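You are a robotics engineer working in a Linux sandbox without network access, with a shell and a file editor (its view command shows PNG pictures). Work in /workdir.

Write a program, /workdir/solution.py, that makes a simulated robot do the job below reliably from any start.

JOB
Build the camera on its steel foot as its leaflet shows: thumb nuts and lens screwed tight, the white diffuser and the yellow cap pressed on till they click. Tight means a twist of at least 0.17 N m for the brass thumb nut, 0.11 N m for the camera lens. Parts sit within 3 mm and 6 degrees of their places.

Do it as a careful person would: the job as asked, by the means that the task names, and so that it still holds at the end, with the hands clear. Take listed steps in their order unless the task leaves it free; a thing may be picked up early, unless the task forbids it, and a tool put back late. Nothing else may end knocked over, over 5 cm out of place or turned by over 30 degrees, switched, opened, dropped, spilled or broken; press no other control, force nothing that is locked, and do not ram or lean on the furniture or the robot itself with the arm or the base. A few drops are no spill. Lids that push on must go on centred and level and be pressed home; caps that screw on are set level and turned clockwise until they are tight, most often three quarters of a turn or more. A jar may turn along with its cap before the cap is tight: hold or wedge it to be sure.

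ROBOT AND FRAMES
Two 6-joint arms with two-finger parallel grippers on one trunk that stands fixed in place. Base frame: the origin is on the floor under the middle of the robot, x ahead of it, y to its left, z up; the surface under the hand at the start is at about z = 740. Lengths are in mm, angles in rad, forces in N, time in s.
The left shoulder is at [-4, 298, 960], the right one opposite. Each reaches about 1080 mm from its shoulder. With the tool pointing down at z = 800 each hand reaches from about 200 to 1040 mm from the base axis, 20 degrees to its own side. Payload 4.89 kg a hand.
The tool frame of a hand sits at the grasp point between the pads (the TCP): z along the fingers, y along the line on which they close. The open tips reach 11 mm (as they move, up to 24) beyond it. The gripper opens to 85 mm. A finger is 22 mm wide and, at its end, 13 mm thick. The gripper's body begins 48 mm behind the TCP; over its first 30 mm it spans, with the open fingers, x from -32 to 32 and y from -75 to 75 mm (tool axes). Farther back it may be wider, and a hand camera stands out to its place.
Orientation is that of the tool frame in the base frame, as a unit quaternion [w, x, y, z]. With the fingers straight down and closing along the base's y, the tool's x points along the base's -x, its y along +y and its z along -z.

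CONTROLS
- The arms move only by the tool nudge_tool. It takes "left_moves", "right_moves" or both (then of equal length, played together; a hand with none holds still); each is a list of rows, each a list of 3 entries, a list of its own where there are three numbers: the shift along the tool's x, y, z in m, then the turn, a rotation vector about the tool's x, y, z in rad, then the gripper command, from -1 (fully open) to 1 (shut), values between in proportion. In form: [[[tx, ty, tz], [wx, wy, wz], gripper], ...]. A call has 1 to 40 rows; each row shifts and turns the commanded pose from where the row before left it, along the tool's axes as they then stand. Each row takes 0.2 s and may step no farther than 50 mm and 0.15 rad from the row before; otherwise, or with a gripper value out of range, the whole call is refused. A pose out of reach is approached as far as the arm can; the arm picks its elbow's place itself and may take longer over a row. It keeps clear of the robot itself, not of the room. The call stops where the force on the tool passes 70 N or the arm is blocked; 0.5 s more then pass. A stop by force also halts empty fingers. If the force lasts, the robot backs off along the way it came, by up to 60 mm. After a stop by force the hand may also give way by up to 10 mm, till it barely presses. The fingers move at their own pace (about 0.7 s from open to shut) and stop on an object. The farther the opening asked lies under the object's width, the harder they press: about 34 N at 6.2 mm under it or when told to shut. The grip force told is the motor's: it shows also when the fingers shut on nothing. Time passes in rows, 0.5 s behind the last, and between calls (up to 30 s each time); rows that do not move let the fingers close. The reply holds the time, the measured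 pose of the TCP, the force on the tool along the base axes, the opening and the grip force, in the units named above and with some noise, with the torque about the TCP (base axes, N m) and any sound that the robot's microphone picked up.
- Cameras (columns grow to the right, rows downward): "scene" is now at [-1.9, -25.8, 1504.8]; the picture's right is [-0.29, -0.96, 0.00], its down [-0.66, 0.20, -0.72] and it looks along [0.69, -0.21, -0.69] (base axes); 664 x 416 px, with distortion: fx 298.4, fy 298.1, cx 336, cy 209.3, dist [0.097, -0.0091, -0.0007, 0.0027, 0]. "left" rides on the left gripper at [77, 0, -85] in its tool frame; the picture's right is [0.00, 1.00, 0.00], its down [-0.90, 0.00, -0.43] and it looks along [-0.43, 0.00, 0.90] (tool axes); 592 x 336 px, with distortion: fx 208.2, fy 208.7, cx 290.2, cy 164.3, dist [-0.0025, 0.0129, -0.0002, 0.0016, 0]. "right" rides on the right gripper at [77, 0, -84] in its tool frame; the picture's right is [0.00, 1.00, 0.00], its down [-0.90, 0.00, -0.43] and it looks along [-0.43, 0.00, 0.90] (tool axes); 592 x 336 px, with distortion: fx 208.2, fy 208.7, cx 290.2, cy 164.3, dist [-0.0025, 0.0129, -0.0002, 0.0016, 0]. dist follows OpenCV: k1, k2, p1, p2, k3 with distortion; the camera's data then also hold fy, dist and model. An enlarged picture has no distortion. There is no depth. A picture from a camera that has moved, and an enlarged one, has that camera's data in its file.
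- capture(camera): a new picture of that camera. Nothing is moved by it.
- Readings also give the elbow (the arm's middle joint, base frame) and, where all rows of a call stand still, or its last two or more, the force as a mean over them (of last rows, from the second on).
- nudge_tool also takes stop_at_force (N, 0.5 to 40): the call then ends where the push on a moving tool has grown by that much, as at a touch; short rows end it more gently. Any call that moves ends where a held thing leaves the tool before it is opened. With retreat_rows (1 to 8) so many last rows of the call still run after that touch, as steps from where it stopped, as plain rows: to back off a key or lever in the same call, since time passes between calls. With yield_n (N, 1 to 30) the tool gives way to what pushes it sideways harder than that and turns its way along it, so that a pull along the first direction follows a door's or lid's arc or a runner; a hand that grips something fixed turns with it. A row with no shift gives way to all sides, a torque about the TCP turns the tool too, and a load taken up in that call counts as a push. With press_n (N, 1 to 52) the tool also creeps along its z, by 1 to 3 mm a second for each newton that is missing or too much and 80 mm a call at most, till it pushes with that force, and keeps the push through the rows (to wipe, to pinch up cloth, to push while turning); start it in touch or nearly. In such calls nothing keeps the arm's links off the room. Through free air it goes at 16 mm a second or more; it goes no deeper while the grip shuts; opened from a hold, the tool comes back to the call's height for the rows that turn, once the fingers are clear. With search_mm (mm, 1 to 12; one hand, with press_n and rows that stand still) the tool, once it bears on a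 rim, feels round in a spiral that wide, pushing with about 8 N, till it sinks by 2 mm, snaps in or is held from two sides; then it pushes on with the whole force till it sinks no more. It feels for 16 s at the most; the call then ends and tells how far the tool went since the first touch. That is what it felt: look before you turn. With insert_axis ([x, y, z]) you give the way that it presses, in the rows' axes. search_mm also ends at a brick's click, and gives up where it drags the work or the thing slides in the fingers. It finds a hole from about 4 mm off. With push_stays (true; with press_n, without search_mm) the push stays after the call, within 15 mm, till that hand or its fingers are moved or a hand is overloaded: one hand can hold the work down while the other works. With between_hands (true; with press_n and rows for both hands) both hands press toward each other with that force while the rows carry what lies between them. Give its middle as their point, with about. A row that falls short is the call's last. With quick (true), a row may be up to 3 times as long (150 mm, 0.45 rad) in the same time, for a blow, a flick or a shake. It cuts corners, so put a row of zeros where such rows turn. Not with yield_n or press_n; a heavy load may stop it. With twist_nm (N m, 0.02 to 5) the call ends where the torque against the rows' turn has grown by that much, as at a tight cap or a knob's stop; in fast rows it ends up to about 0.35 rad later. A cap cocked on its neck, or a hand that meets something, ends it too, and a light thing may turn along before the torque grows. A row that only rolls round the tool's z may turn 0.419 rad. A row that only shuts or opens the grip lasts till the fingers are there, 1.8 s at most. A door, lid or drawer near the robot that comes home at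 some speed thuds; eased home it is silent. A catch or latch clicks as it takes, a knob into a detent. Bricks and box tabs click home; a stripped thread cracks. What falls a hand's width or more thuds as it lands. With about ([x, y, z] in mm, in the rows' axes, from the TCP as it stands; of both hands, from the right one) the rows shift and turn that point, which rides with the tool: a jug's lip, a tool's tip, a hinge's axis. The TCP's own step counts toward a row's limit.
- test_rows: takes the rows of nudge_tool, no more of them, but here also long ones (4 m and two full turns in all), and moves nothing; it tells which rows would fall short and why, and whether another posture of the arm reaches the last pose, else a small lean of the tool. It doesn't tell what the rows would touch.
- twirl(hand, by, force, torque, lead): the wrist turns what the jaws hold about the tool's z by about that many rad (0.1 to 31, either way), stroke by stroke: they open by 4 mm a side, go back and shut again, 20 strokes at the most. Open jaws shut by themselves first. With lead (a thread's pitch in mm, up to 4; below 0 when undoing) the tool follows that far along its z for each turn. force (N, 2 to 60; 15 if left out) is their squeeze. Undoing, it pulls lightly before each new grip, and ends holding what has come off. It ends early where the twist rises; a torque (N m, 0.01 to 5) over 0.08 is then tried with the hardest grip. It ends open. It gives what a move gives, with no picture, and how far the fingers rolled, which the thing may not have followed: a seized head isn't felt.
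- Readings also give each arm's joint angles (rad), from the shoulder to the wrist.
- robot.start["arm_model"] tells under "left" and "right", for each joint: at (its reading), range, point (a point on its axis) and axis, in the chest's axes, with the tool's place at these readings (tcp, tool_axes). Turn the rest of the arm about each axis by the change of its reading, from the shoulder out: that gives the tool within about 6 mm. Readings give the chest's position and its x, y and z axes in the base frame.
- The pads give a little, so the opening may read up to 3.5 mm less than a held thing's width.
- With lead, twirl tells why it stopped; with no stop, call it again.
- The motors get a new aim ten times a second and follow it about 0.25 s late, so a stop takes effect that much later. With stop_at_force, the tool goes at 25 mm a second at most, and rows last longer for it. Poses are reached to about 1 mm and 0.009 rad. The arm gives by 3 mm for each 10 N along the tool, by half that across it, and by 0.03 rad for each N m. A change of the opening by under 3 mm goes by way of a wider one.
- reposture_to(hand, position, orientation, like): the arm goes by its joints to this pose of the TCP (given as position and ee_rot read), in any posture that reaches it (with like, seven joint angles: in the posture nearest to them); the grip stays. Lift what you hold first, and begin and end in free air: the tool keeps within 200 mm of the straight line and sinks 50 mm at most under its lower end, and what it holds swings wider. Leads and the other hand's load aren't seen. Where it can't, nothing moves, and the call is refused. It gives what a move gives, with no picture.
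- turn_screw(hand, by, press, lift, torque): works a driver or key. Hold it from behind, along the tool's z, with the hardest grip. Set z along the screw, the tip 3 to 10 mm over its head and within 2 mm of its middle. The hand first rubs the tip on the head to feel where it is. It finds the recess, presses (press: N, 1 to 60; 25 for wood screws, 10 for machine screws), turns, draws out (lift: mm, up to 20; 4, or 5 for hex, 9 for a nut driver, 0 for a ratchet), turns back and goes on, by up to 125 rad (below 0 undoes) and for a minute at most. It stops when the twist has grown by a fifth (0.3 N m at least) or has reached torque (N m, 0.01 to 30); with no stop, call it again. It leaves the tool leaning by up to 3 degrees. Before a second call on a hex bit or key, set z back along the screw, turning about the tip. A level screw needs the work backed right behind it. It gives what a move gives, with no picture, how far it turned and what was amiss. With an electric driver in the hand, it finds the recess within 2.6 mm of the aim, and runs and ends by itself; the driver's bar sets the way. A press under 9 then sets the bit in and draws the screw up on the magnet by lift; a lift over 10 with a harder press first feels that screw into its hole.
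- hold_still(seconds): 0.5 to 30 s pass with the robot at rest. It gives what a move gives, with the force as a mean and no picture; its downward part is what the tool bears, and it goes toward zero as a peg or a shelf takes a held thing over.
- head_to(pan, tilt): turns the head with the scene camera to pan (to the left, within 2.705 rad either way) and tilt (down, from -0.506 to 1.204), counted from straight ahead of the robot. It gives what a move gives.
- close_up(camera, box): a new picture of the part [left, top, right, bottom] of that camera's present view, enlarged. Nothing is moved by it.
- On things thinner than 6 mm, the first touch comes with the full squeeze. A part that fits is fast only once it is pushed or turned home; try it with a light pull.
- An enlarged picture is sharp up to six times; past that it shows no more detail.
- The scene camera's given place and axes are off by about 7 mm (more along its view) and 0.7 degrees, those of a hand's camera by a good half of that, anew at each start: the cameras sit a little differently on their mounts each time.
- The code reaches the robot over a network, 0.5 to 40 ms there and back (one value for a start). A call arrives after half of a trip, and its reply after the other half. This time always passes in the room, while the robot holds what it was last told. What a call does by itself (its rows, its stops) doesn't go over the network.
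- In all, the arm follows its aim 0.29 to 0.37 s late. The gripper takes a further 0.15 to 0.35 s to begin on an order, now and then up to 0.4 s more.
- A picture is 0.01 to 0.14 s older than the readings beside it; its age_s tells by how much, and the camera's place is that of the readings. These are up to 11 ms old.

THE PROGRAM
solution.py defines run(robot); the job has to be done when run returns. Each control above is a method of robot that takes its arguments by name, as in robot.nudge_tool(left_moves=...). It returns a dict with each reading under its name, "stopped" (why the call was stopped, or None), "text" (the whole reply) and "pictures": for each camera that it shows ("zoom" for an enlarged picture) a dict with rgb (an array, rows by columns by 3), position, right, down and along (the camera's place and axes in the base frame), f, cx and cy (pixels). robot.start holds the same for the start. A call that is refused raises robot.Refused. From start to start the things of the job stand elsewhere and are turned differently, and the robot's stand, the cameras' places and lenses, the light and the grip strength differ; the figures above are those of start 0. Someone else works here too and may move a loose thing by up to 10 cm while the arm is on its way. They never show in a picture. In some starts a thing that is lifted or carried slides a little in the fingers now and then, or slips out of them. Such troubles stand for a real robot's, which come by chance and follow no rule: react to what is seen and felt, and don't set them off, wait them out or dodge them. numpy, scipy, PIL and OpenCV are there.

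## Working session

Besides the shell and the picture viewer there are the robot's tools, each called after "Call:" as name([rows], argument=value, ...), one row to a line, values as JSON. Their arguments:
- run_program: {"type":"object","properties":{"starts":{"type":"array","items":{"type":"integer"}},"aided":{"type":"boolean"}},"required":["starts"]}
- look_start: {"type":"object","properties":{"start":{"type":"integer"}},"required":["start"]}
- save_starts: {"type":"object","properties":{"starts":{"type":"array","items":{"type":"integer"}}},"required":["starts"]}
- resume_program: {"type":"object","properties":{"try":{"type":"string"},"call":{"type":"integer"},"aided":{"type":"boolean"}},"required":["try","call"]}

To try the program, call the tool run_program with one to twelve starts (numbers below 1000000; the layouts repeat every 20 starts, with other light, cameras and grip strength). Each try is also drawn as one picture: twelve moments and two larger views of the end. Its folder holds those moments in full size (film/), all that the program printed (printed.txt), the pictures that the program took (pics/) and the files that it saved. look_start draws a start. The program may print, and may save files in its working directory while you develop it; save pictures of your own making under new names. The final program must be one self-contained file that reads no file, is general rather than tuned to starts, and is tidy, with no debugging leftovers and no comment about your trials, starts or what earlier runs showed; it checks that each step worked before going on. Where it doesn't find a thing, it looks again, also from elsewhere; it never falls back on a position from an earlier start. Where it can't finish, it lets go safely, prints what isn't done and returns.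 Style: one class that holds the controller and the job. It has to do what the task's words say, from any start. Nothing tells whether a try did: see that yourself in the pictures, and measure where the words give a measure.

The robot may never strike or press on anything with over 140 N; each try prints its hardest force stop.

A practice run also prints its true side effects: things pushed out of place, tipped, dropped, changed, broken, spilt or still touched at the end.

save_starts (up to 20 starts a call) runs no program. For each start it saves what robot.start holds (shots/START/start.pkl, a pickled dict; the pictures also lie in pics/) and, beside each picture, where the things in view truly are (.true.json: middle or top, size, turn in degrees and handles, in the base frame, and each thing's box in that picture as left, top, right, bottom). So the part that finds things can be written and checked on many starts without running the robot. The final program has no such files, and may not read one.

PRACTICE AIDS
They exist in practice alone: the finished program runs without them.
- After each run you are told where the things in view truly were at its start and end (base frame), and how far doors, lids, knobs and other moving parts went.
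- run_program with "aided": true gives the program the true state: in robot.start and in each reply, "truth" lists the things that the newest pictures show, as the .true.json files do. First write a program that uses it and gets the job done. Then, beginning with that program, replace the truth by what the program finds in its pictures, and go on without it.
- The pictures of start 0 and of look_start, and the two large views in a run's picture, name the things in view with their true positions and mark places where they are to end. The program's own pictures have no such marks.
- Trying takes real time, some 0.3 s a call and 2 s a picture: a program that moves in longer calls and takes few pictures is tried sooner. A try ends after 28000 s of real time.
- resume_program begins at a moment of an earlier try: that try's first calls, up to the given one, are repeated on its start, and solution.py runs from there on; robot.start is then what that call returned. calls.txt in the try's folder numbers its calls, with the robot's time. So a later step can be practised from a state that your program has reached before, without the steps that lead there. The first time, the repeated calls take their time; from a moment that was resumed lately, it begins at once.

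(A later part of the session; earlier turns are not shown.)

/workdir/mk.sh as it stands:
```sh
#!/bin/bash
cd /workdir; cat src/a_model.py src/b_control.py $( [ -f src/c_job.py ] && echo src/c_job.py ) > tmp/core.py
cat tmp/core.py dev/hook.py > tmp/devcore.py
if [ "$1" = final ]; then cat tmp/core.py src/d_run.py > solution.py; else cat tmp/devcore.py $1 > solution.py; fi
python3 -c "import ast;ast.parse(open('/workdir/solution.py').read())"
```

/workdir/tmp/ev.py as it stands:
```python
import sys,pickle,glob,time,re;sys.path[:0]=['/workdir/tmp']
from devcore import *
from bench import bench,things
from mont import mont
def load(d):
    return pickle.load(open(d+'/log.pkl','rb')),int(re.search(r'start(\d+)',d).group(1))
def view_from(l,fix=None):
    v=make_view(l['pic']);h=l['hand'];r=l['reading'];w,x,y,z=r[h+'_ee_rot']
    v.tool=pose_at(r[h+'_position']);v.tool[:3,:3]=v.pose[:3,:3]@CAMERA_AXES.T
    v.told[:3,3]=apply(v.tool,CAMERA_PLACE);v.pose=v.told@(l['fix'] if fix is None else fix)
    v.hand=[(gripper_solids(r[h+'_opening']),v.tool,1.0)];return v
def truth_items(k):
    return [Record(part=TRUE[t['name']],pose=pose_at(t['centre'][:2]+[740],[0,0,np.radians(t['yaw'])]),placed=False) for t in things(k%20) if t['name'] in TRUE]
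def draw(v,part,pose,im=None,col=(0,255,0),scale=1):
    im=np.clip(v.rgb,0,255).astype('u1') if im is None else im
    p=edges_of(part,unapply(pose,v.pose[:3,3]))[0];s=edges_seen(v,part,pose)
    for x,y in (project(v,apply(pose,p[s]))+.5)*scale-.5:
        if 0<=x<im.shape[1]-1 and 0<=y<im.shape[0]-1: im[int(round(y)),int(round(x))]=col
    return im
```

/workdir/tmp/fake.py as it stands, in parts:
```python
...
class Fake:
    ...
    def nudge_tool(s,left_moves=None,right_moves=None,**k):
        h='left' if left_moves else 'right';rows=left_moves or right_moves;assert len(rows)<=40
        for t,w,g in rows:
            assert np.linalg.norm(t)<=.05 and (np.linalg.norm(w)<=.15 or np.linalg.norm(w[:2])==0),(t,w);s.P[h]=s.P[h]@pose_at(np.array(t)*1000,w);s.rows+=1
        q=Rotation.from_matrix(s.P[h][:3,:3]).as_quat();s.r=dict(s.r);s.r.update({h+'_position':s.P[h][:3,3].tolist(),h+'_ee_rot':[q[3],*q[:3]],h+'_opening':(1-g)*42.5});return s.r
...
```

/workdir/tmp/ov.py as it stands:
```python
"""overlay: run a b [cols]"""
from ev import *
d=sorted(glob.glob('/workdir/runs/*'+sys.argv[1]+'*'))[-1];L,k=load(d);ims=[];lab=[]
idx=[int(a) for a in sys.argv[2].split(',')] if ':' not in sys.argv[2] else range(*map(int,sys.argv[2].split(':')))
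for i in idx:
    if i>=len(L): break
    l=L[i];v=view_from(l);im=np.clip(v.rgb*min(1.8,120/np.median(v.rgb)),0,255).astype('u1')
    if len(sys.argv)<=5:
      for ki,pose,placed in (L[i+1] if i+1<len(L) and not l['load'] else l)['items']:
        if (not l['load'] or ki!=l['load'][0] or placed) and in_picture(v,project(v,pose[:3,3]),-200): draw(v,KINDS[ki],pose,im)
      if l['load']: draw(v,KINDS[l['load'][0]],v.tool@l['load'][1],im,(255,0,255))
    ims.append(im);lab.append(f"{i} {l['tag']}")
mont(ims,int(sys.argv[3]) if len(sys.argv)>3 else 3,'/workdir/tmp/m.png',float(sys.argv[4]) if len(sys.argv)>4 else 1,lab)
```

Call:
run_program(starts=[11,0,2,7], aided=true)

```text
start 11: the program ran to its end; ended at 85 s after 36 calls; force stops 0; side effects: cam logic is still touched; picture: runs/014_start11/film.png
truly, at the start (base frame, mm): camera foot middle [561.0, 579.0, 773.0], turned 92.0 degrees; processor board middle [720.0, 541.0, 748.0], turned -12.0 degrees; brass spacer middle [582.0, 291.0, 749.0], turned 87.0 degrees; brass spacer middle [793.0, 270.0, 749.0], turned -51.0 degrees; sensor board middle [690.0, 167.0, 747.0], turned -157.0 degrees; camera housing middle [703.0, 348.0, 764.0], turned 59.0 degrees; colour filter middle [683.0, 256.0, 747.0], turned 67.0 degrees; focus ring middle [590.0, 400.0, 746.0], turned -166.0 degrees; light ring middle [838.0, 573.0, 750.0], turned -81.0 degrees; brass thumb nut middle [788.0, 370.0, 747.0], turned 7.0 degrees; brass thumb nut middle [742.0, 639.0, 747.0], turned -56.0 degrees; camera lens middle [699.0, 463.0, 772.0], turned 44.0 degrees; diffuser ring middle [867.0, 433.0, 744.0], turned 31.0 degrees; dust cap middle [875.0, 285.0, 746.0], turned 1.0 degrees; blue lead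 middle [610.0, 89.0, 743.0]; red lead middle [609.0, 8.0, 743.0]
truly, at the end (base frame, mm): camera foot middle [561.0, 579.0, 773.0], turned 92.0 degrees; processor board middle [721.0, 541.0, 748.0], turned -12.0 degrees; brass spacer middle [582.0, 291.0, 749.0], turned 87.0 degrees; brass spacer middle [793.0, 270.0, 749.0], turned -51.0 degrees; sensor board middle [690.0, 167.0, 747.0], turned -157.0 degrees; camera housing middle [703.0, 348.0, 764.0], turned 59.0 degrees; colour filter middle [683.0, 256.0, 747.0], turned 67.0 degrees; focus ring middle [590.0, 400.0, 746.0], turned -166.0 degrees; light ring middle [838.0, 573.0, 750.0], turned -81.0 degrees; brass thumb nut middle [788.0, 370.0, 747.0], turned 7.0 degrees; brass thumb nut middle [742.0, 639.0, 747.0], turned -56.0 degrees; camera lens middle [699.0, 463.0, 772.0], turned 44.0 degrees; diffuser ring middle [867.0, 433.0, 744.0], turned 31.0 degrees; dust cap middle [875.0, 285.0, 746.0], turned 1.0 degrees; camera leaflet middle [1028.0, 426.0, 873.0], turned -88.0 degrees; blue plug middle [708.0, 106.0, 746.0], turned -90.0 degrees
k)
  File "solution.py", line 1374, in draw_foot
    self.set_aside()
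    ~~~~~~~~~~~~~~^^
  File "solution.py", line 1619, in g
    r = f(self, *a, **k)
  File "solution.py", line 1336, in set_aside
    if self.holds() and self.carry(self.free_spot() + [0, 0, 14, 0, 0]):
                                   ~~~~~~~~~~~~~~^^
  File "solution.py", line 1330, in free_spot
    raise RuntimeError(f'there is no free spot for the {part.name}')
RuntimeError: there is no free spot for the processor board

start 0: the program ran to its end; ended at 371 s after 201 calls; force stops 0; side effects: none; picture: runs/014_start0/film.png
truly, at the start (base frame, mm): camera foot middle [806.0, -177.0, 773.0], turned -147.0 degrees; processor board middle [1054.0, -184.0, 748.0], turned 135.0 degrees; brass spacer middle [554.0, -286.0, 749.0], turned 6.0 degrees; brass spacer middle [565.0, -403.0, 749.0], turned 143.0 degrees; sensor board middle [874.0, -258.0, 747.0], turned -126.0 degrees; camera housing middle [700.0, -447.0, 764.0], turned 118.0 degrees; colour filter middle [591.0, -249.0, 747.0], turned 29.0 degrees; focus ring middle [941.0, -189.0, 746.0], turned 110.0 degrees; light ring middle [957.0, -298.0, 750.0], turned -163.0 degrees; brass thumb nut middle [843.0, -4.0, 747.0], turned -153.0 degrees; brass thumb nut middle [636.0, -344.0, 747.0], turned -130.0 degrees; camera lens middle [683.0, -281.0, 772.0], turned -165.0 degrees; diffuser ring middle [882.0, -398.0, 744.0], turned -125.0 degrees; dust cap middle [787.0, -356.0, 746.0], turned -13.0 degrees; blue lead middle [493.0, -439.0, 743.0]; blue plug middle [575.0, -497.0, 746.0], turned -135.0 degrees
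truly, at the end (base frame, mm): camera foot middle [807.0, -177.0, 773.0], turned -147.0 degrees; processor board middle [806.0, -177.0, 765.0], turned 34.0 degrees; brass spacer middle [838.0, -156.0, 768.0], turned 10.0 degrees; brass spacer middle [776.0, -197.0, 768.0], turned 146.0 degrees; sensor board middle [806.0, -177.0, 784.0], turned -147.0 degrees; camera housing middle [800.0, -383.0, 765.0], turned 143.0 degrees; colour filter middle [591.0, -249.0, 747.0], turned 29.0 degrees; focus ring middle [941.0, -189.0, 746.0], turned 110.0 degrees; light ring middle [957.0, -298.0, 750.0], turned -163.0 degrees; brass thumb nut middle [843.0, -4.0, 747.0], turned -153.0 degrees; brass thumb nut middle [636.0, -344.0, 747.0], turned -130.0 degrees; camera lens middle [683.0, -281.0, 772.0], turned -165.0 degrees; diffuser ring middle [882.0, -398.0, 744.0], turned -125.0 degrees; dust cap middle [849.0, -249.0, 746.0], turned -60.0 degrees; blue plug middle [575.0, -497.0, 746.0], turned -135.0 degrees; blue lead middle [493.0, -439.0, 743.0]
The housing slipped out of the fingers.
checkpoint(b, i); b.do(STEPS[i])
                      ~~~~^^^^^^^^^^
  File "solution.py", line 1544, in do
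    self.set_aside()
    ~~~~~~~~~~~~~~^^
  File "solution.py", line 1619, in g
    r = f(self, *a, **k)
  File "solution.py", line 1345, in set_aside
    self.locate(item)
    ~~~~~~~~~~~^^^^^^
  File "solution.py", line 1619, in g
    r = f(self, *a, **k)
  File "solution.py", line 1137, in locate
    raise RuntimeError(f'the {item.part.name} is lost')
RuntimeError: the housing is lost

start 2: the program ran to its end; ended at 90 s after 27 calls; force stops 0; side effects: none; picture: runs/014_start2/film.png
truly, at the start (base frame, mm): camera foot middle [610.0, 406.0, 773.0], turned 123.0 degrees; processor board middle [649.0, 708.0, 748.0], turned 162.0 degrees; brass spacer middle [600.0, 273.0, 749.0], turned -55.0 degrees; brass spacer middle [681.0, 225.0, 749.0], turned -129.0 degrees; sensor board middle [812.0, 644.0, 747.0], turned -89.0 degrees; camera housing middle [768.0, 297.0, 764.0], turned 88.0 degrees; colour filter middle [637.0, 242.0, 747.0], turned -157.0 degrees; focus ring middle [540.0, 600.0, 746.0], turned 146.0 degrees; light ring middle [814.0, 502.0, 750.0], turned -60.0 degrees; brass thumb nut middle [647.0, 563.0, 747.0], turned -147.0 degrees; brass thumb nut middle [727.0, 400.0, 747.0], turned -159.0 degrees; camera lens middle [610.0, 633.0, 772.0], turned 96.0 degrees; diffuser ring middle [834.0, 405.0, 744.0], turned 61.0 degrees; dust cap middle [710.0, 584.0, 746.0], turned 150.0 degrees; red lead middle [609.0, 58.0, 743.0]; yellow lead middle [610.0, -22.0, 743.0]
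truly, at the end (base frame, mm): camera foot middle [610.0, 406.0, 773.0], turned 123.0 degrees; processor board middle [649.0, 708.0, 748.0], turned 162.0 degrees; brass spacer middle [600.0, 273.0, 749.0], turned -55.0 degrees; brass spacer middle [681.0, 225.0, 749.0], turned -129.0 degrees; sensor board middle [812.0, 644.0, 747.0], turned -89.0 degrees; camera housing middle [768.0, 297.0, 764.0], turned 88.0 degrees; colour filter middle [637.0, 242.0, 747.0], turned -157.0 degrees; focus ring middle [540.0, 600.0, 746.0], turned 146.0 degrees; light ring middle [814.0, 502.0, 750.0], turned -60.0 degrees; brass thumb nut middle [647.0, 563.0, 747.0], turned -147.0 degrees; brass thumb nut middle [727.0, 400.0, 747.0], turned -159.0 degrees; camera lens middle [610.0, 633.0, 772.0], turned 96.0 degrees; diffuser ring middle [834.0, 405.0, 744.0], turned 61.0 degrees; dust cap middle [710.0, 584.0, 746.0], turned 150.0 degrees; blue plug middle [708.0, 155.0, 746.0], turned -90.0 degrees; blue lead middle [610.0, 138.0, 743.0]
 call last):
  File "solution.py", line 1664, in run
    checkpoint(b, i); b.do(STEPS[i])
                      ~~~~^^^^^^^^^^
  File "solution.py", line 1539, in do
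    direct = self.take(item)
  File "solution.py", line 1256, in take
    stance, direct = self.choose_grasp(item)
                     ~~~~~~~~~~~~~~~~~^^^^^^
  File "solution.py", line 1238, in choose_grasp
    raise RuntimeError(f'the hand has no room at the {part.name}')
RuntimeError: the hand has no room at the processor board

start 7: the program ran to its end; ended at 514 s after 220 calls; force stops 0; side effects: none; picture: runs/014_start7/film.png
truly, at the start (base frame, mm): camera foot middle [750.0, -237.0, 773.0], turned 43.0 degrees; processor board middle [967.0, -281.0, 748.0], turned 20.0 degrees; brass spacer middle [721.0, -434.0, 749.0], turned 37.0 degrees; brass spacer middle [853.0, -292.0, 749.0], turned 78.0 degrees; sensor board middle [939.0, -187.0, 747.0], turned -137.0 degrees; camera housing middle [851.0, -412.0, 764.0], turned -27.0 degrees; colour filter middle [804.0, -74.0, 747.0], turned -179.0 degrees; focus ring middle [906.0, -10.0, 746.0], turned 53.0 degrees; light ring middle [681.0, -376.0, 750.0], turned -70.0 degrees; brass thumb nut middle [1072.0, -197.0, 747.0], turned -60.0 degrees; brass thumb nut middle [857.0, -146.0, 747.0], turned -41.0 degrees; camera lens middle [743.0, -105.0, 772.0], turned 159.0 degrees; diffuser ring middle [659.0, -167.0, 744.0], turned -175.0 degrees; dust cap middle [925.0, -110.0, 746.0], turned 124.0 degrees; blue plug middle [586.0, -486.0, 746.0], turned -135.0 degrees; red plug middle [554.0, -518.0, 746.0], turned -135.0 degrees
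truly, at the end (base frame, mm): camera foot middle [749.0, -238.0, 773.0], turned 43.0 degrees; processor board middle [749.0, -238.0, 765.0], turned -138.0 degrees; brass spacer middle [776.0, -213.0, 768.0], turned 43.0 degrees; brass spacer middle [722.0, -262.0, 768.0], turned 68.0 degrees; sensor board middle [749.0, -237.0, 784.0], turned -137.0 degrees; camera housing middle [749.0, -237.0, 778.0], turned 43.0 degrees; colour filter middle [804.0, -74.0, 747.0], turned -179.0 degrees; focus ring middle [906.0, -10.0, 746.0], turned 53.0 degrees; light ring middle [681.0, -376.0, 750.0], turned -70.0 degrees; brass thumb nut middle [994.0, -213.0, 752.0], turned -107.0 degrees; brass thumb nut middle [722.0, -263.0, 804.0], turned -69.0 degrees; camera lens middle [743.0, -105.0, 772.0], turned 159.0 degrees; diffuser ring middle [659.0, -167.0, 744.0], turned -175.0 degrees; dust cap middle [925.0, -110.0, 746.0], turned 124.0 degrees; camera leaflet middle [1069.0, -455.0, 873.0], turned -134.0 degrees
The thumb nut slipped out of the fingers.
Traceback (most recent call last):
  File "solution.py", line 1664, in run
    checkpoint(b, i); b.do(STEPS[i])
                      ~~~~^^^^^^^^^^
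  File "solution.py", line 1539, in do
    direct = self.take(item)
  File "solution.py", line 1270, in take
    raise RuntimeError(f'the {part.name} could not be picked up')
RuntimeError: the thumb nut could not be picked up
```

```bash
ls /workdir/runs | tail -5
```

```text
013_start13
014_start0
014_start11
014_start2
014_start7
```

```bash
cd /workdir/runs; tail -n 42 014_start0/trace.txt | grep -v '^ *File\|^ *[~^]' | cut -c1-200; echo; tail -n 50 014_start7/trace.txt | grep -v '^ *File\|^ *[~^]' | cut -c1-200; grep -h "check_load\|search" 014_start0/trace.txt 014_start7/trace.txt | cut -c1-150
```

```text
   inspect [v38] share 0.98 moved 0.68 -0.40 0.00 yaw -0.000
c132 inspect(spacer@<838.1 -156.6 758.8>,step:spacer) -> True
== c132 t243 3
   measure [v40] share 0.93 moved 0.09 0.01 -0.00 yaw 0.000
c136 measure(sensor board@<873.5 -257.8 740.0>,v40) -> True
c142 grip(sensor board@<873.5 -257.7 740.0>,[ 873.52 -257.74  767.78    4.08    0.  ]) -> True F[-0.2, -0.1, 0.1] gap 24.1 held [ 873.6  -257.79    0.  ]
c143 carry([ 806.22 -177.32  846.9    -2.56   -0.  ]) -> True F[0.4, 0.3, -0.5] gap 24.1 held [ 807.73 -176.31   79.8 ]
   check_load [v41] share 0.81 moved 0.16 -0.22 -0.00 yaw 0.000
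c144 check_load() -> True F[0.4, 0.3, -0.5] gap 24.1 held [ 807.99 -176.4    79.8 ] TRUE [([808.0, -176.0, 826.0], 0)]
   measure_stack [v42] share 0.94 moved 0.56 0.41 -0.00 yaw -0.006
c152 lower(8.50,0.70) -> False F[-0.5, -0.5, -0.1] gap 24.1 held [ 806.76 -177.44   58.5 ]
c153 lower(17.90,3,6) -> False F[1.2, 2.8, 0.4] gap 24.1 held [ 806.8  -177.37   40.3 ]
c154 lower(12.70,0.70,6) -> True F[-0.1, 0.9, 1.0] gap 24.1 held [ 806.76 -176.94   36.7 ] STOP
c154 feed(step:sensor board) -> True F[-0.1, 0.9, 1.0] gap 24.1 held [ 806.76 -176.94   36.7 ] STOP
c154 put(step:sensor board) -> True
   measure_stack [v43] share 0.84 moved 0.46 0.27 -0.00 yaw 0.002
   inspect [v44] share 0.84 moved -0.76 -0.22 0.00 yaw -0.000
c158 inspect(sensor board@<806.8 -176.9 776.7>,step:sensor board) -> True
== c158 t274 4
   measure [v46] share 0.99 moved -0.19 0.14 0.00 yaw 0.000
c162 measure(housing@<699.6 -447.5 740.0>,v46) -> True
c168 grip(housing@<699.8 -447.6 740.0>,[ 699.83 -447.6   779.68    5.19    0.  ]) -> True F[-0.1, -0.8, -0.3] gap 55.9 held [ 699.68 -447.68    0.  ]
c170 carry([ 807.75 -176.05  858.7    -2.56    0.  ]) -> False F[-0.5, 0.2, 0.2] gap 0.1 held [ 724.76 -389.63   99.2 ]
c170 put(step:housing) -> False
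Traceback (most recent call last):
RuntimeError: the housing is lost


c147 grip(housing@<850.7 -412.2 740.0>,[ 850.7  -412.18  779.68    5.82    0.  ]) -> True F[0.1, -0.1, 1.1] gap 56.1 held [ 850.51 -412.57    0.  ]
c148 carry([ 749.87 -237.1   859.4     0.75   -0.  ]) -> True F[-0.4, 0.0, -1.6] gap 56.1 held [ 749.61 -236.65   81.1 ]
   check_load [v42] share 0.94 moved -0.33 -0.12 0.00 yaw 0.000
c149 check_load() -> True F[-0.4, 0.0, -1.6] gap 56.1 held [ 749.76 -236.34   81.1 ] TRUE [([750.0, -236.0, 846.0], 0)]
   measure_stack [v43] share 0.90 moved -0.34 -0.18 -0.00 yaw -0.002
c152 lower(38.40,3) -> False F[-0.4, 0.2, -1.8] gap 56.1 held [ 750.05 -237.9    28.  ]
c154 lower(8.50,0.70) -> False F[-2.5, -2.4, -0.6] gap 56.1 held [ 750.51 -236.65   20.  ]
c155 lower(15.00,0.70,6) -> True F[-0.1, -1.2, 0.2] gap 56.1 held [ 750.25 -236.66   14.2 ] STOP
c155 feed(step:housing) -> True F[-0.1, -1.2, 0.2] gap 56.1 held [ 750.25 -236.66   14.2 ] STOP
c155 put(step:housing) -> True
   measure_stack [v44] share 0.85 moved -0.83 -0.02 -0.00 yaw -0.001
   inspect [v45] share 0.99 moved 1.32 0.31 0.00 yaw 0.002
c159 inspect(housing@<750.3 -236.7 754.2>,step:housing) -> True
== c159 t277 5
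   measure [v47] share 1.00 moved 0.16 -0.05 -0.00 yaw -0.000
c163 measure(thumb nut@<857.0 -146.6 740.0>,v47) -> True
c167 grip(thumb nut@<856.9 -146.1 740.0>,[ 856.91 -146.14  770.26    0.7     0.  ]) -> True F[-0.5, 0.3, -0.1] gap 24.7 held [ 856.75 -145.95    0.  ]
c168 carry([ 722.69 -262.8   849.1     0.75    0.  ]) -> True F[0.0, -0.6, -0.5] gap 24.7 held [ 720.54 -265.91   83.1 ]
   check_load [v48] share 0.95 moved 0.44 0.09 0.00 yaw 0.000
c169 check_load() -> True F[0.0, -0.6, -0.5] gap 24.7 held [ 720.81 -265.55   83.1 ] TRUE [([720.0, -266.0, 830.0], 1)]
   measure_stack [v49] share 0.80 moved 0.35 -0.07 0.00 yaw -0.002
c176 lower(8.50,0.70) -> True F[0.7, 0.8, 0.3] gap 24.7 held [ 722.73 -262.6    61.8 ] STOP
c177 lower(8.80,0.70,6) -> True F[0.0, 0.3, 1.0] gap 24.7 held [ 722.71 -262.64   61.8 ] STOP
c177 feed(step:thumb nut) -> True F[0.0, 0.3, 1.0] gap 24.7 held [ 722.71 -262.64   61.8 ] STOP
c177 put(step:thumb nut) -> True
c178 twirl ]|fingers rolled: 13.998|strokes: 6
c180 twirl ]|fingers rolled: 13.998|strokes: 6
c182 twirl ]|fingers rolled: 10.35|strokes: 6|stopped: the twist at the wrist rose to the torque asked for
c190 twist_holds(0.24) -> True F[0.3, -0.9, 0.7] gap 23.3 T[0.07, -0.01, 0.28] held [ 722.68 -261.99   57.32]
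c190 screw(step:thumb nut) -> True
   measure_stack [v50] share 0.86 moved -1.07 1.15 -0.00 yaw -0.010
   inspect [v51] share 0.98 moved 0.97 -0.63 0.00 yaw -0.000
c194 inspect(thumb nut@<722.7 -262.0 797.3>,step:thumb nut) -> True
== c194 t472 6
   measure [v53] share 0.86 moved -0.16 0.05 0.00 yaw 0.000
c198 measure(thumb nut@<1072.2 -196.9 740.0>,v53) -> True
c203 grip(thumb nut@<1071.5 -196.9 740.0>,[1064.93 -200.7   772.32   -2.62   -0.6 ]) -> True F[-0.2, -0.1, -0.3] gap 24.6 held [1071.75 -197.23    0.  ]
c205 carry([ 935.89 -256.25  786.3    -1.75   -0.6 ]) -> False F[-0.1, -0.6, -0.5] gap 0.0 held [ 943.01 -245.48   33.5 ]
c211 locate(thumb nut@<943.0 -245.5 740.0>) -> None
c211 set_aside() -> None
Traceback (most recent call last):
RuntimeError: the thumb nut could not be picked up

   check_load [v23] share 0.80 moved 0.43 -0.14 -0.00 yaw -0.000
c66 check_load() -> True F[-0.3, -0.5, -0.5] gap 24.0 held [ 806.73 -177.43   80.4 ] TRUE [([807.0, -177.0, 828.0], 0)]
   check_load [v29] share 0.96 moved 0.13 -0.03 0.00 yaw -0.000
c92 check_load() -> True F[-0.1, 0.7, -0.7] gap 11.3 held [ 772.67 -198.38   79.6 ] TRUE [([773.0, -198.0, 829.0], 0)]
   check_load [v35] share 0.78 moved 0.19 0.06 0.00 yaw -0.000
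c118 check_load() -> True F[-0.2, 0.8, -0.1] gap 11.2 held [ 837.65 -155.5    76.2 ] TRUE [([838.0, -155.0, 825.0], 0)]
   check_load [v41] share 0.81 moved 0.16 -0.22 -0.00 yaw 0.000
c144 check_load() -> True F[0.4, 0.3, -0.5] gap 24.1 held [ 807.99 -176.4    79.8 ] TRUE [([808.0, -176.0, 826.0], 0)]
   check_load [v18] share 0.88 moved 0.20 -0.04 -0.00 yaw -0.000
c48 check_load() -> True F[-0.5, -0.8, -0.8] gap 24.1 held [ 748.35 -236.08   78.9 ] TRUE [([748.0, -236.0, 826.0], 0)]
   check_load [v24] share 0.84 moved 0.13 -0.20 -0.00 yaw 0.000
c78 check_load() -> True F[-0.7, -0.9, 0.3] gap 11.7 held [ 725.28 -261.2    76.7 ] TRUE [([725.0, -261.0, 826.0], 0)]
   check_load [v30] share 0.82 moved 0.31 -0.17 0.00 yaw -0.000
c97 check_load() -> True F[-0.1, 0.2, -0.8] gap 11.2 held [ 777.61 -209.99   81.4 ] TRUE [([777.0, -210.0, 830.0], 0)]
   check_load [v36] share 0.75 moved -0.43 0.02 -0.00 yaw -0.000
c122 check_load() -> True F[0.0, 0.2, -0.2] gap 23.8 held [ 749.51 -239.76   82.2 ] TRUE [([750.0, -240.0, 828.0], 0)]
   check_load [v42] share 0.94 moved -0.33 -0.12 0.00 yaw 0.000
c149 check_load() -> True F[-0.4, 0.0, -1.6] gap 56.1 held [ 749.76 -236.34   81.1 ] TRUE [([750.0, -236.0, 846.0], 0)]
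   check_load [v48] share 0.95 moved 0.44 0.09 0.00 yaw 0.000
c169 check_load() -> True F[0.0, -0.6, -0.5] gap 24.7 held [ 720.81 -265.55   83.1 ] TRUE [([720.0, -266.0, 830.0], 1)]
```

View /workdir/runs/014_start0/film.png

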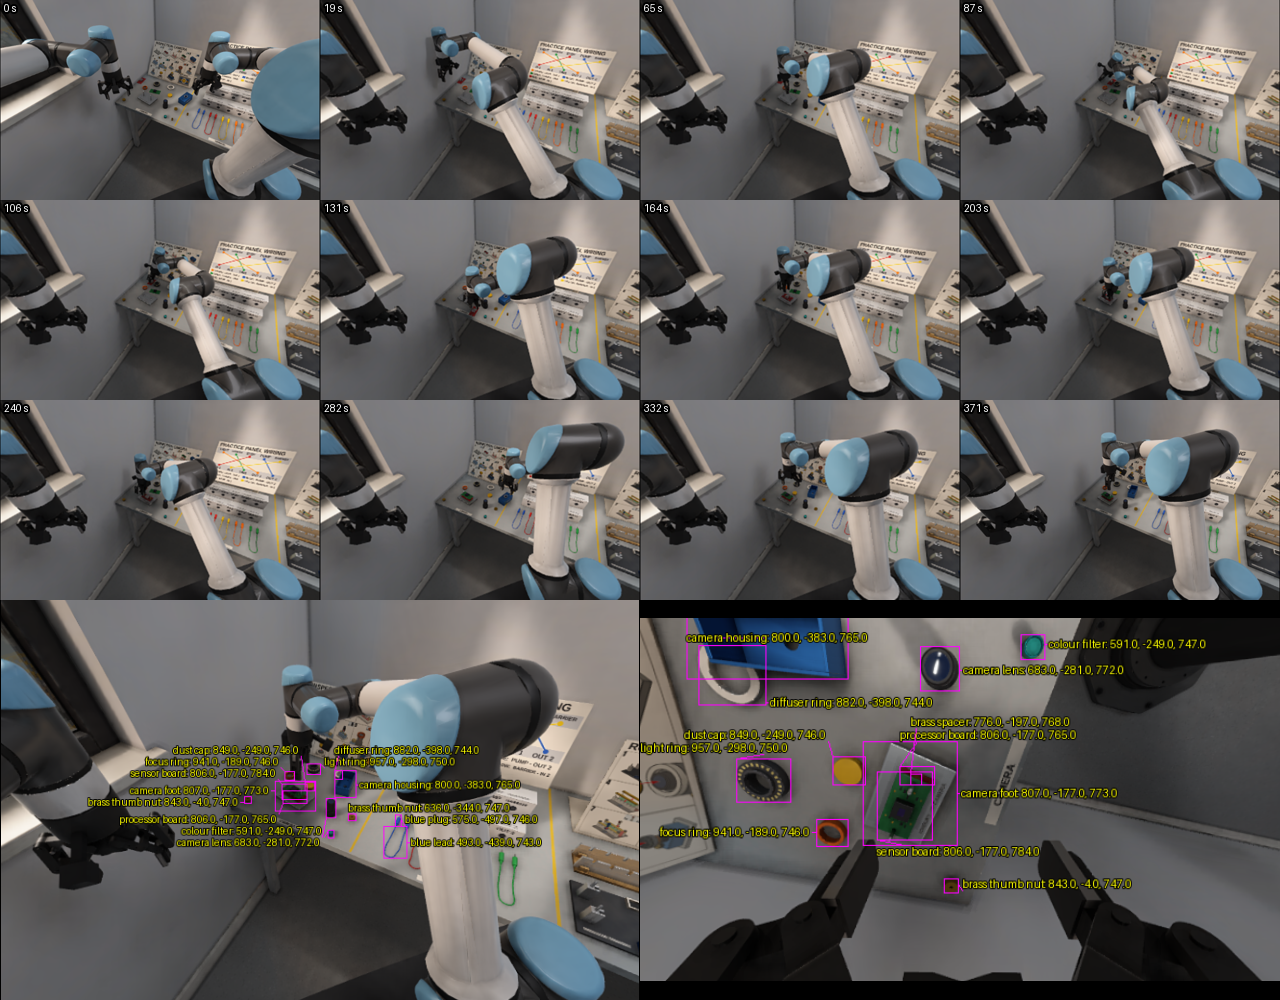

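```bash
cd /workdir/tmp && cat > cl.py <<'E'
import sys,pickle,glob,numpy as np
d=sorted(glob.glob('/workdir/runs/*'+sys.argv[1]+'*'))[-1];C=pickle.load(open(d+'/calls.pkl','rb'))
for n,name,k,r in C:
    if int(sys.argv[2])<=n<=int(sys.argv[3]):
        if name=='close_up': print(n,name);continue
        h='left' if 'left_moves' in k or k.get('hand')=='left' else 'right';m=k.get(h+'_moves')
        print(n,'t%.1f'%r['time_s'],name[:5],{a:b for a,b in k.items() if 'moves' not in a and a!='insert_axis'},m and (len(m),np.round(np.array(m[0][0])*1000,1).tolist(),round(m[0][2],2)),r[h+'_position'],r[h+'_force'],r[h+'_opening'],r[h+'_grip_force'],r.get('heard') or '',(r.get('stopped') or '')[:int(sys.argv[4]) if len(sys.argv)>4 else 130])
E
python3 cl.py 014_start0 167 172 300; python3 cl.py 014_start7 202 220 300; python3 ov.py 014_start7 52:60 3 0.7 x
```

```text
167 t288.7 nudge {} (1, [-0.1, -0.3, -0.2], -0.65) [699.2, -446.9, 779.3] [-0.8, 0.1, 0.2] 70.0 0.1  
168 t290.8 nudge {} (1, [0.0, -0.0, -0.0], 1.0) [699.3, -446.9, 779.4] [-0.1, -0.8, -0.3] 55.9 33.4  
169 t293.0 nudge {} (16, [-0.0, -0.0, -26.4], 1.0) [724.6, -386.1, 858.9] [-0.2, 0.0, 0.0] 0.1 27.5  stopped in row 9 (right hand): the held thing left the tool; the commanded pose is now the measured one
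170 t294.0 nudge {} (2, [-0.0, -0.0, -10.0], 1.0) [724.8, -388.7, 878.6] [-0.5, 0.2, 0.2] 0.1 27.0  
171 t295.1 nudge {} (2, [-0.0, -0.0, -10.0], 1.0) [723.6, -387.7, 898.2] [0.3, -0.4, 0.3] 0.1 27.8  
172 t296.9 nudge {} (1, [0.0, 0.0, -0.0], -1.0) [723.4, -387.6, 898.2] [-0.6, 0.5, -0.2] 85.1 0.0  
202 t485.3 nudge {} (1, [0.3, 0.3, 0.1], 0.09) [1065.1, -200.9, 772.4] [-0.5, 0.4, 0.1] 38.2 0.0  
203 t486.6 nudge {} (1, [-0.0, 0.0, 0.0], 1.0) [1065.1, -201.0, 772.3] [-0.2, -0.1, -0.3] 24.6 29.6  
204 t491.4 nudge {} (9, [7.9, 0.0, -11.5], 1.0) [941.1, -253.2, 786.1] [0.9, -0.3, -0.9] 0.0 21.7  stopped in row 9 (right hand): the held thing left the tool; the commanded pose is now the measured one
205 t492.4 nudge {} (2, [5.7, 0.1, -8.2], 1.0) [941.1, -252.9, 805.8] [-0.1, -0.6, -0.5] 0.0 21.4  
206 t493.5 nudge {} (2, [11.1, 0.2, -16.1], 1.0) [942.2, -251.9, 845.2] [-0.9, 1.0, 0.2] 0.0 21.6  
207 t495.3 nudge {} (1, [0.0, 0.0, -0.0], -1.0) [942.2, -251.9, 845.5] [0.5, 0.8, 0.3] 84.8 0.1  
208 t497.6 nudge {} (8, [16.2, 0.2, -23.6], -1.0) [932.1, -291.3, 931.3] [-0.5, 0.1, -0.4] 85.1 0.0  
209 close_up
210 t502.0 nudge {} (15, [0.4, 0.0, -1.9], -1.0) [908.9, -237.4, 932.9] [-0.7, 0.7, -0.5] 85.1 0.0  
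211 close_up
212 t504.0 nudge {} (1, [-0.0, -0.0, -0.0], 0.09) [908.9, -237.6, 933.0] [0.1, 0.2, 0.4] 38.2 0.1  
213 t505.2 nudge {} (2, [-3.0, -0.0, -14.7], 0.09) [908.9, -238.3, 963.5] [0.0, 1.1, 0.5] 38.2 0.1  
214 t506.5 nudge {} (2, [-3.0, -0.0, -14.7], 0.09) [909.9, -237.6, 993.8] [0.2, 0.2, -0.1] 38.2 0.0  
215 t507.7 nudge {} (2, [-3.0, -0.0, -14.7], 0.09) [911.1, -237.7, 1022.8] [0.2, 0.0, -0.8] 38.2 0.0  
216 t509.1 nudge {} (2, [-3.0, -0.0, -14.7], 0.09) [909.4, -235.9, 1054.6] [0.1, 0.0, -0.3] 38.2 0.0  
217 t510.3 nudge {} (2, [-3.0, -0.0, -14.7], 0.09) [908.5, -236.6, 1083.8] [0.4, 0.0, 0.0] 38.2 0.1  
218 t511.5 nudge {} (2, [-3.0, -0.0, -14.7], 0.09) [908.6, -236.4, 1113.0] [-0.1, -0.3, -0.2] 38.2 0.0  
219 t512.9 nudge {} (2, [-3.0, -0.0, -14.7], 0.09) [908.1, -236.7, 1141.8] [0.3, -0.1, -0.9] 38.2 0.1  
220 t513.9 nudge {} (2, [-3.0, 0.0, -14.7], 0.09) [907.9, -236.6, 1141.8] [0.4, 0.0, 0.5] 38.2 0.0  
```

View /workdir/tmp/m.png

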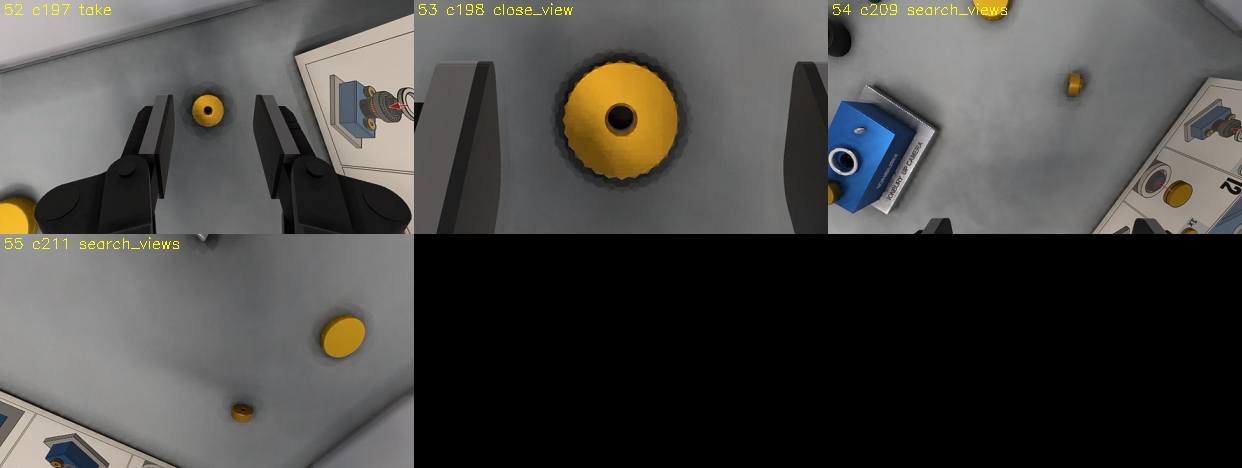

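```bash
cd /workdir && cat dev/xh.py; cat > dev/x2.py <<'E'
def run(robot):
    for i in range(22):
        row=[[0,0,-0.0066],[0,0,0],1] if i<12 else [[0.01,0.0,0],[0,0,0],1]
        r=robot.nudge_tool(right_moves=[row])
        p=robot.capture(camera='right')
        print(i,r['time_s'],r['right_position'],r['right_force'],r['right_opening'],r['right_grip_force'],r.get('heard'),(r['stopped'] or '')[:50],[(t['centre'],t['tilt']) for t in p['truth'] if t['name']=='camera housing'])
        if r['right_opening']<5: break
E
./mk.sh dev/x2.py
```

```text
def show(b, tag, name='brass thumb nut'):
    R = b.reading; h = b.hand
    t = [t for t in b.robot.truth if t['name'] == name and t['centre'][2] > 780]
    print(tag, b.tool[:3, 3], 'F', R[h + '_force'], 'T', R[h + '_wrist_torque'], 'gap', b.gap, R[h + '_grip_force'], [(x['foot_top_z'], x['yaw'], x['tilt']) for x in t], (R['stopped'] or '')[:70], R['text'].split('head pan')[1][22:].replace('\n', '|')[:100])
def roll(b, by, step=0.3, **k):
    n = int(np.ceil(abs(by) / step))
    return b.send([b.aim @ pose_at(turn=[0, 0, by * i / n]) for i in range(1, n + 1)], **k)
```

Call:
resume_program(try="014_start0", call=168, aided=true)

```text
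start 0: the program ran to its end; ended at 300 s after 44 calls; force stops 0; side effects: cam housing is still touched; picture: runs/015_start0/film.png
truly, at the start (base frame, mm): camera foot middle [806.0, -177.0, 773.0], turned -147.0 degrees; processor board middle [1054.0, -184.0, 748.0], turned 135.0 degrees; brass spacer middle [554.0, -286.0, 749.0], turned 6.0 degrees; brass spacer middle [565.0, -403.0, 749.0], turned 143.0 degrees; sensor board middle [874.0, -258.0, 747.0], turned -126.0 degrees; camera housing middle [700.0, -447.0, 764.0], turned 118.0 degrees; colour filter middle [591.0, -249.0, 747.0], turned 29.0 degrees; focus ring middle [941.0, -189.0, 746.0], turned 110.0 degrees; light ring middle [957.0, -298.0, 750.0], turned -163.0 degrees; brass thumb nut middle [843.0, -4.0, 747.0], turned -153.0 degrees; brass thumb nut middle [636.0, -344.0, 747.0], turned -130.0 degrees; camera lens middle [683.0, -281.0, 772.0], turned -165.0 degrees; diffuser ring middle [882.0, -398.0, 744.0], turned -125.0 degrees; dust cap middle [787.0, -356.0, 746.0], turned -13.0 degrees; blue lead middle [493.0, -439.0, 743.0]; blue plug middle [575.0, -497.0, 746.0], turned -135.0 degrees
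truly, at the end (base frame, mm): camera foot middle [807.0, -177.0, 773.0], turned -147.0 degrees; processor board middle [806.0, -178.0, 765.0], turned 33.0 degrees; brass spacer middle [837.0, -157.0, 768.0], turned 12.0 degrees; brass spacer middle [776.0, -197.0, 768.0], turned 146.0 degrees; sensor board middle [874.0, -258.0, 747.0], turned -126.0 degrees; camera housing middle [654.0, -358.0, 844.0], turned 118.0 degrees; colour filter middle [591.0, -249.0, 747.0], turned 29.0 degrees; focus ring middle [941.0, -189.0, 746.0], turned 110.0 degrees; light ring middle [957.0, -298.0, 750.0], turned -163.0 degrees; brass thumb nut middle [843.0, -4.0, 747.0], turned -153.0 degrees; brass thumb nut middle [636.0, -344.0, 747.0], turned -130.0 degrees; camera lens middle [683.0, -281.0, 772.0], turned -165.0 degrees; diffuser ring middle [882.0, -398.0, 744.0], turned -125.0 degrees; dust cap middle [787.0, -356.0, 746.0], turned -13.0 degrees; blue plug middle [575.0, -497.0, 746.0], turned -135.0 degrees; blue lead middle [493.0, -439.0, 743.0]
0 282.2 [701.1, -446.8, 814.7] [-0.1, -0.3, -1.3] 27.9 33.7 None  [([701.0, -447.0, 771.0], 0)]
1 283.1 [700.5, -447.9, 821.1] [-0.7, 0.0, -1.1] 27.9 33.3 None  [([701.0, -447.0, 777.0], 0)]
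2 284.0 [701.9, -447.8, 828.1] [-0.2, -0.2, -1.3] 27.9 34.4 None  [([702.0, -448.0, 784.0], 0)]
3 284.8 [701.8, -447.2, 834.5] [0.2, -0.8, -0.7] 27.9 33.2 None  [([702.0, -447.0, 791.0], 0)]
4 285.7 [700.8, -448.1, 840.3] [0.4, -0.6, -1.4] 27.9 34.3 None  [([701.0, -448.0, 797.0], 0)]
5 286.5 [700.9, -448.1, 848.6] [-0.5, 0.2, -1.4] 27.9 34.0 None  [([701.0, -448.0, 805.0], 0)]
6 287.4 [702.1, -447.3, 855.4] [0.3, 0.1, -2.2] 27.9 34.1 None  [([702.0, -447.0, 812.0], 0)]
7 288.2 [702.1, -447.3, 861.1] [0.8, -0.1, -1.3] 27.9 33.8 None  [([702.0, -447.0, 818.0], 0)]
8 289.1 [701.4, -447.3, 867.7] [0.3, -0.1, -2.2] 27.9 33.7 None  [([701.0, -447.0, 824.0], 0)]
9 289.9 [701.6, -446.2, 873.5] [0.1, 0.6, -1.8] 27.9 33.4 None  [([701.0, -446.0, 830.0], 0)]
10 290.8 [701.0, -447.3, 880.3] [0.4, -0.1, -1.3] 27.9 34.1 None  [([701.0, -447.0, 837.0], 0)]
11 291.6 [700.5, -447.0, 886.2] [0.4, -1.1, -1.6] 27.9 33.9 None  [([700.0, -447.0, 842.0], 0)]
12 292.5 [696.3, -438.4, 887.6] [-0.7, 0.4, -1.3] 27.9 34.0 None  [([696.0, -438.0, 844.0], 0)]
13 293.3 [690.6, -428.9, 887.4] [-0.1, 0.1, -2.1] 27.9 34.3 None  [([691.0, -429.0, 844.0], 0)]
14 294.2 [686.4, -420.8, 887.3] [-0.4, -0.4, -1.4] 27.9 33.9 None  [([686.0, -420.0, 844.0], 0)]
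15 295.0 [681.4, -411.7, 888.1] [0.8, -0.3, -2.2] 27.9 33.6 None  [([681.0, -412.0, 844.0], 0)]
16 295.9 [677.8, -402.8, 887.5] [-0.8, 0.1, -1.8] 27.9 33.5 None  [([678.0, -402.0, 844.0], 0)]
17 296.8 [672.5, -394.7, 886.2] [0.0, -0.2, -0.6] 27.9 33.8 None  [([673.0, -394.0, 843.0], 0)]
18 297.6 [667.9, -385.5, 885.5] [-0.5, 0.6, -0.7] 27.9 33.7 None  [([668.0, -385.0, 842.0], 0)]
19 298.5 [663.2, -375.5, 886.4] [0.3, -0.7, -2.0] 27.9 33.4 None  [([663.0, -375.0, 843.0], 0)]
20 299.3 [658.4, -366.2, 886.7] [-0.4, -0.2, -1.7] 27.9 33.6 None  [([658.0, -366.0, 843.0], 0)]
21 300.2 [653.8, -358.7, 887.3] [0.2, 0.1, -0.9] 27.9 33.8 None  [([654.0, -358.0, 844.0], 0)]
```

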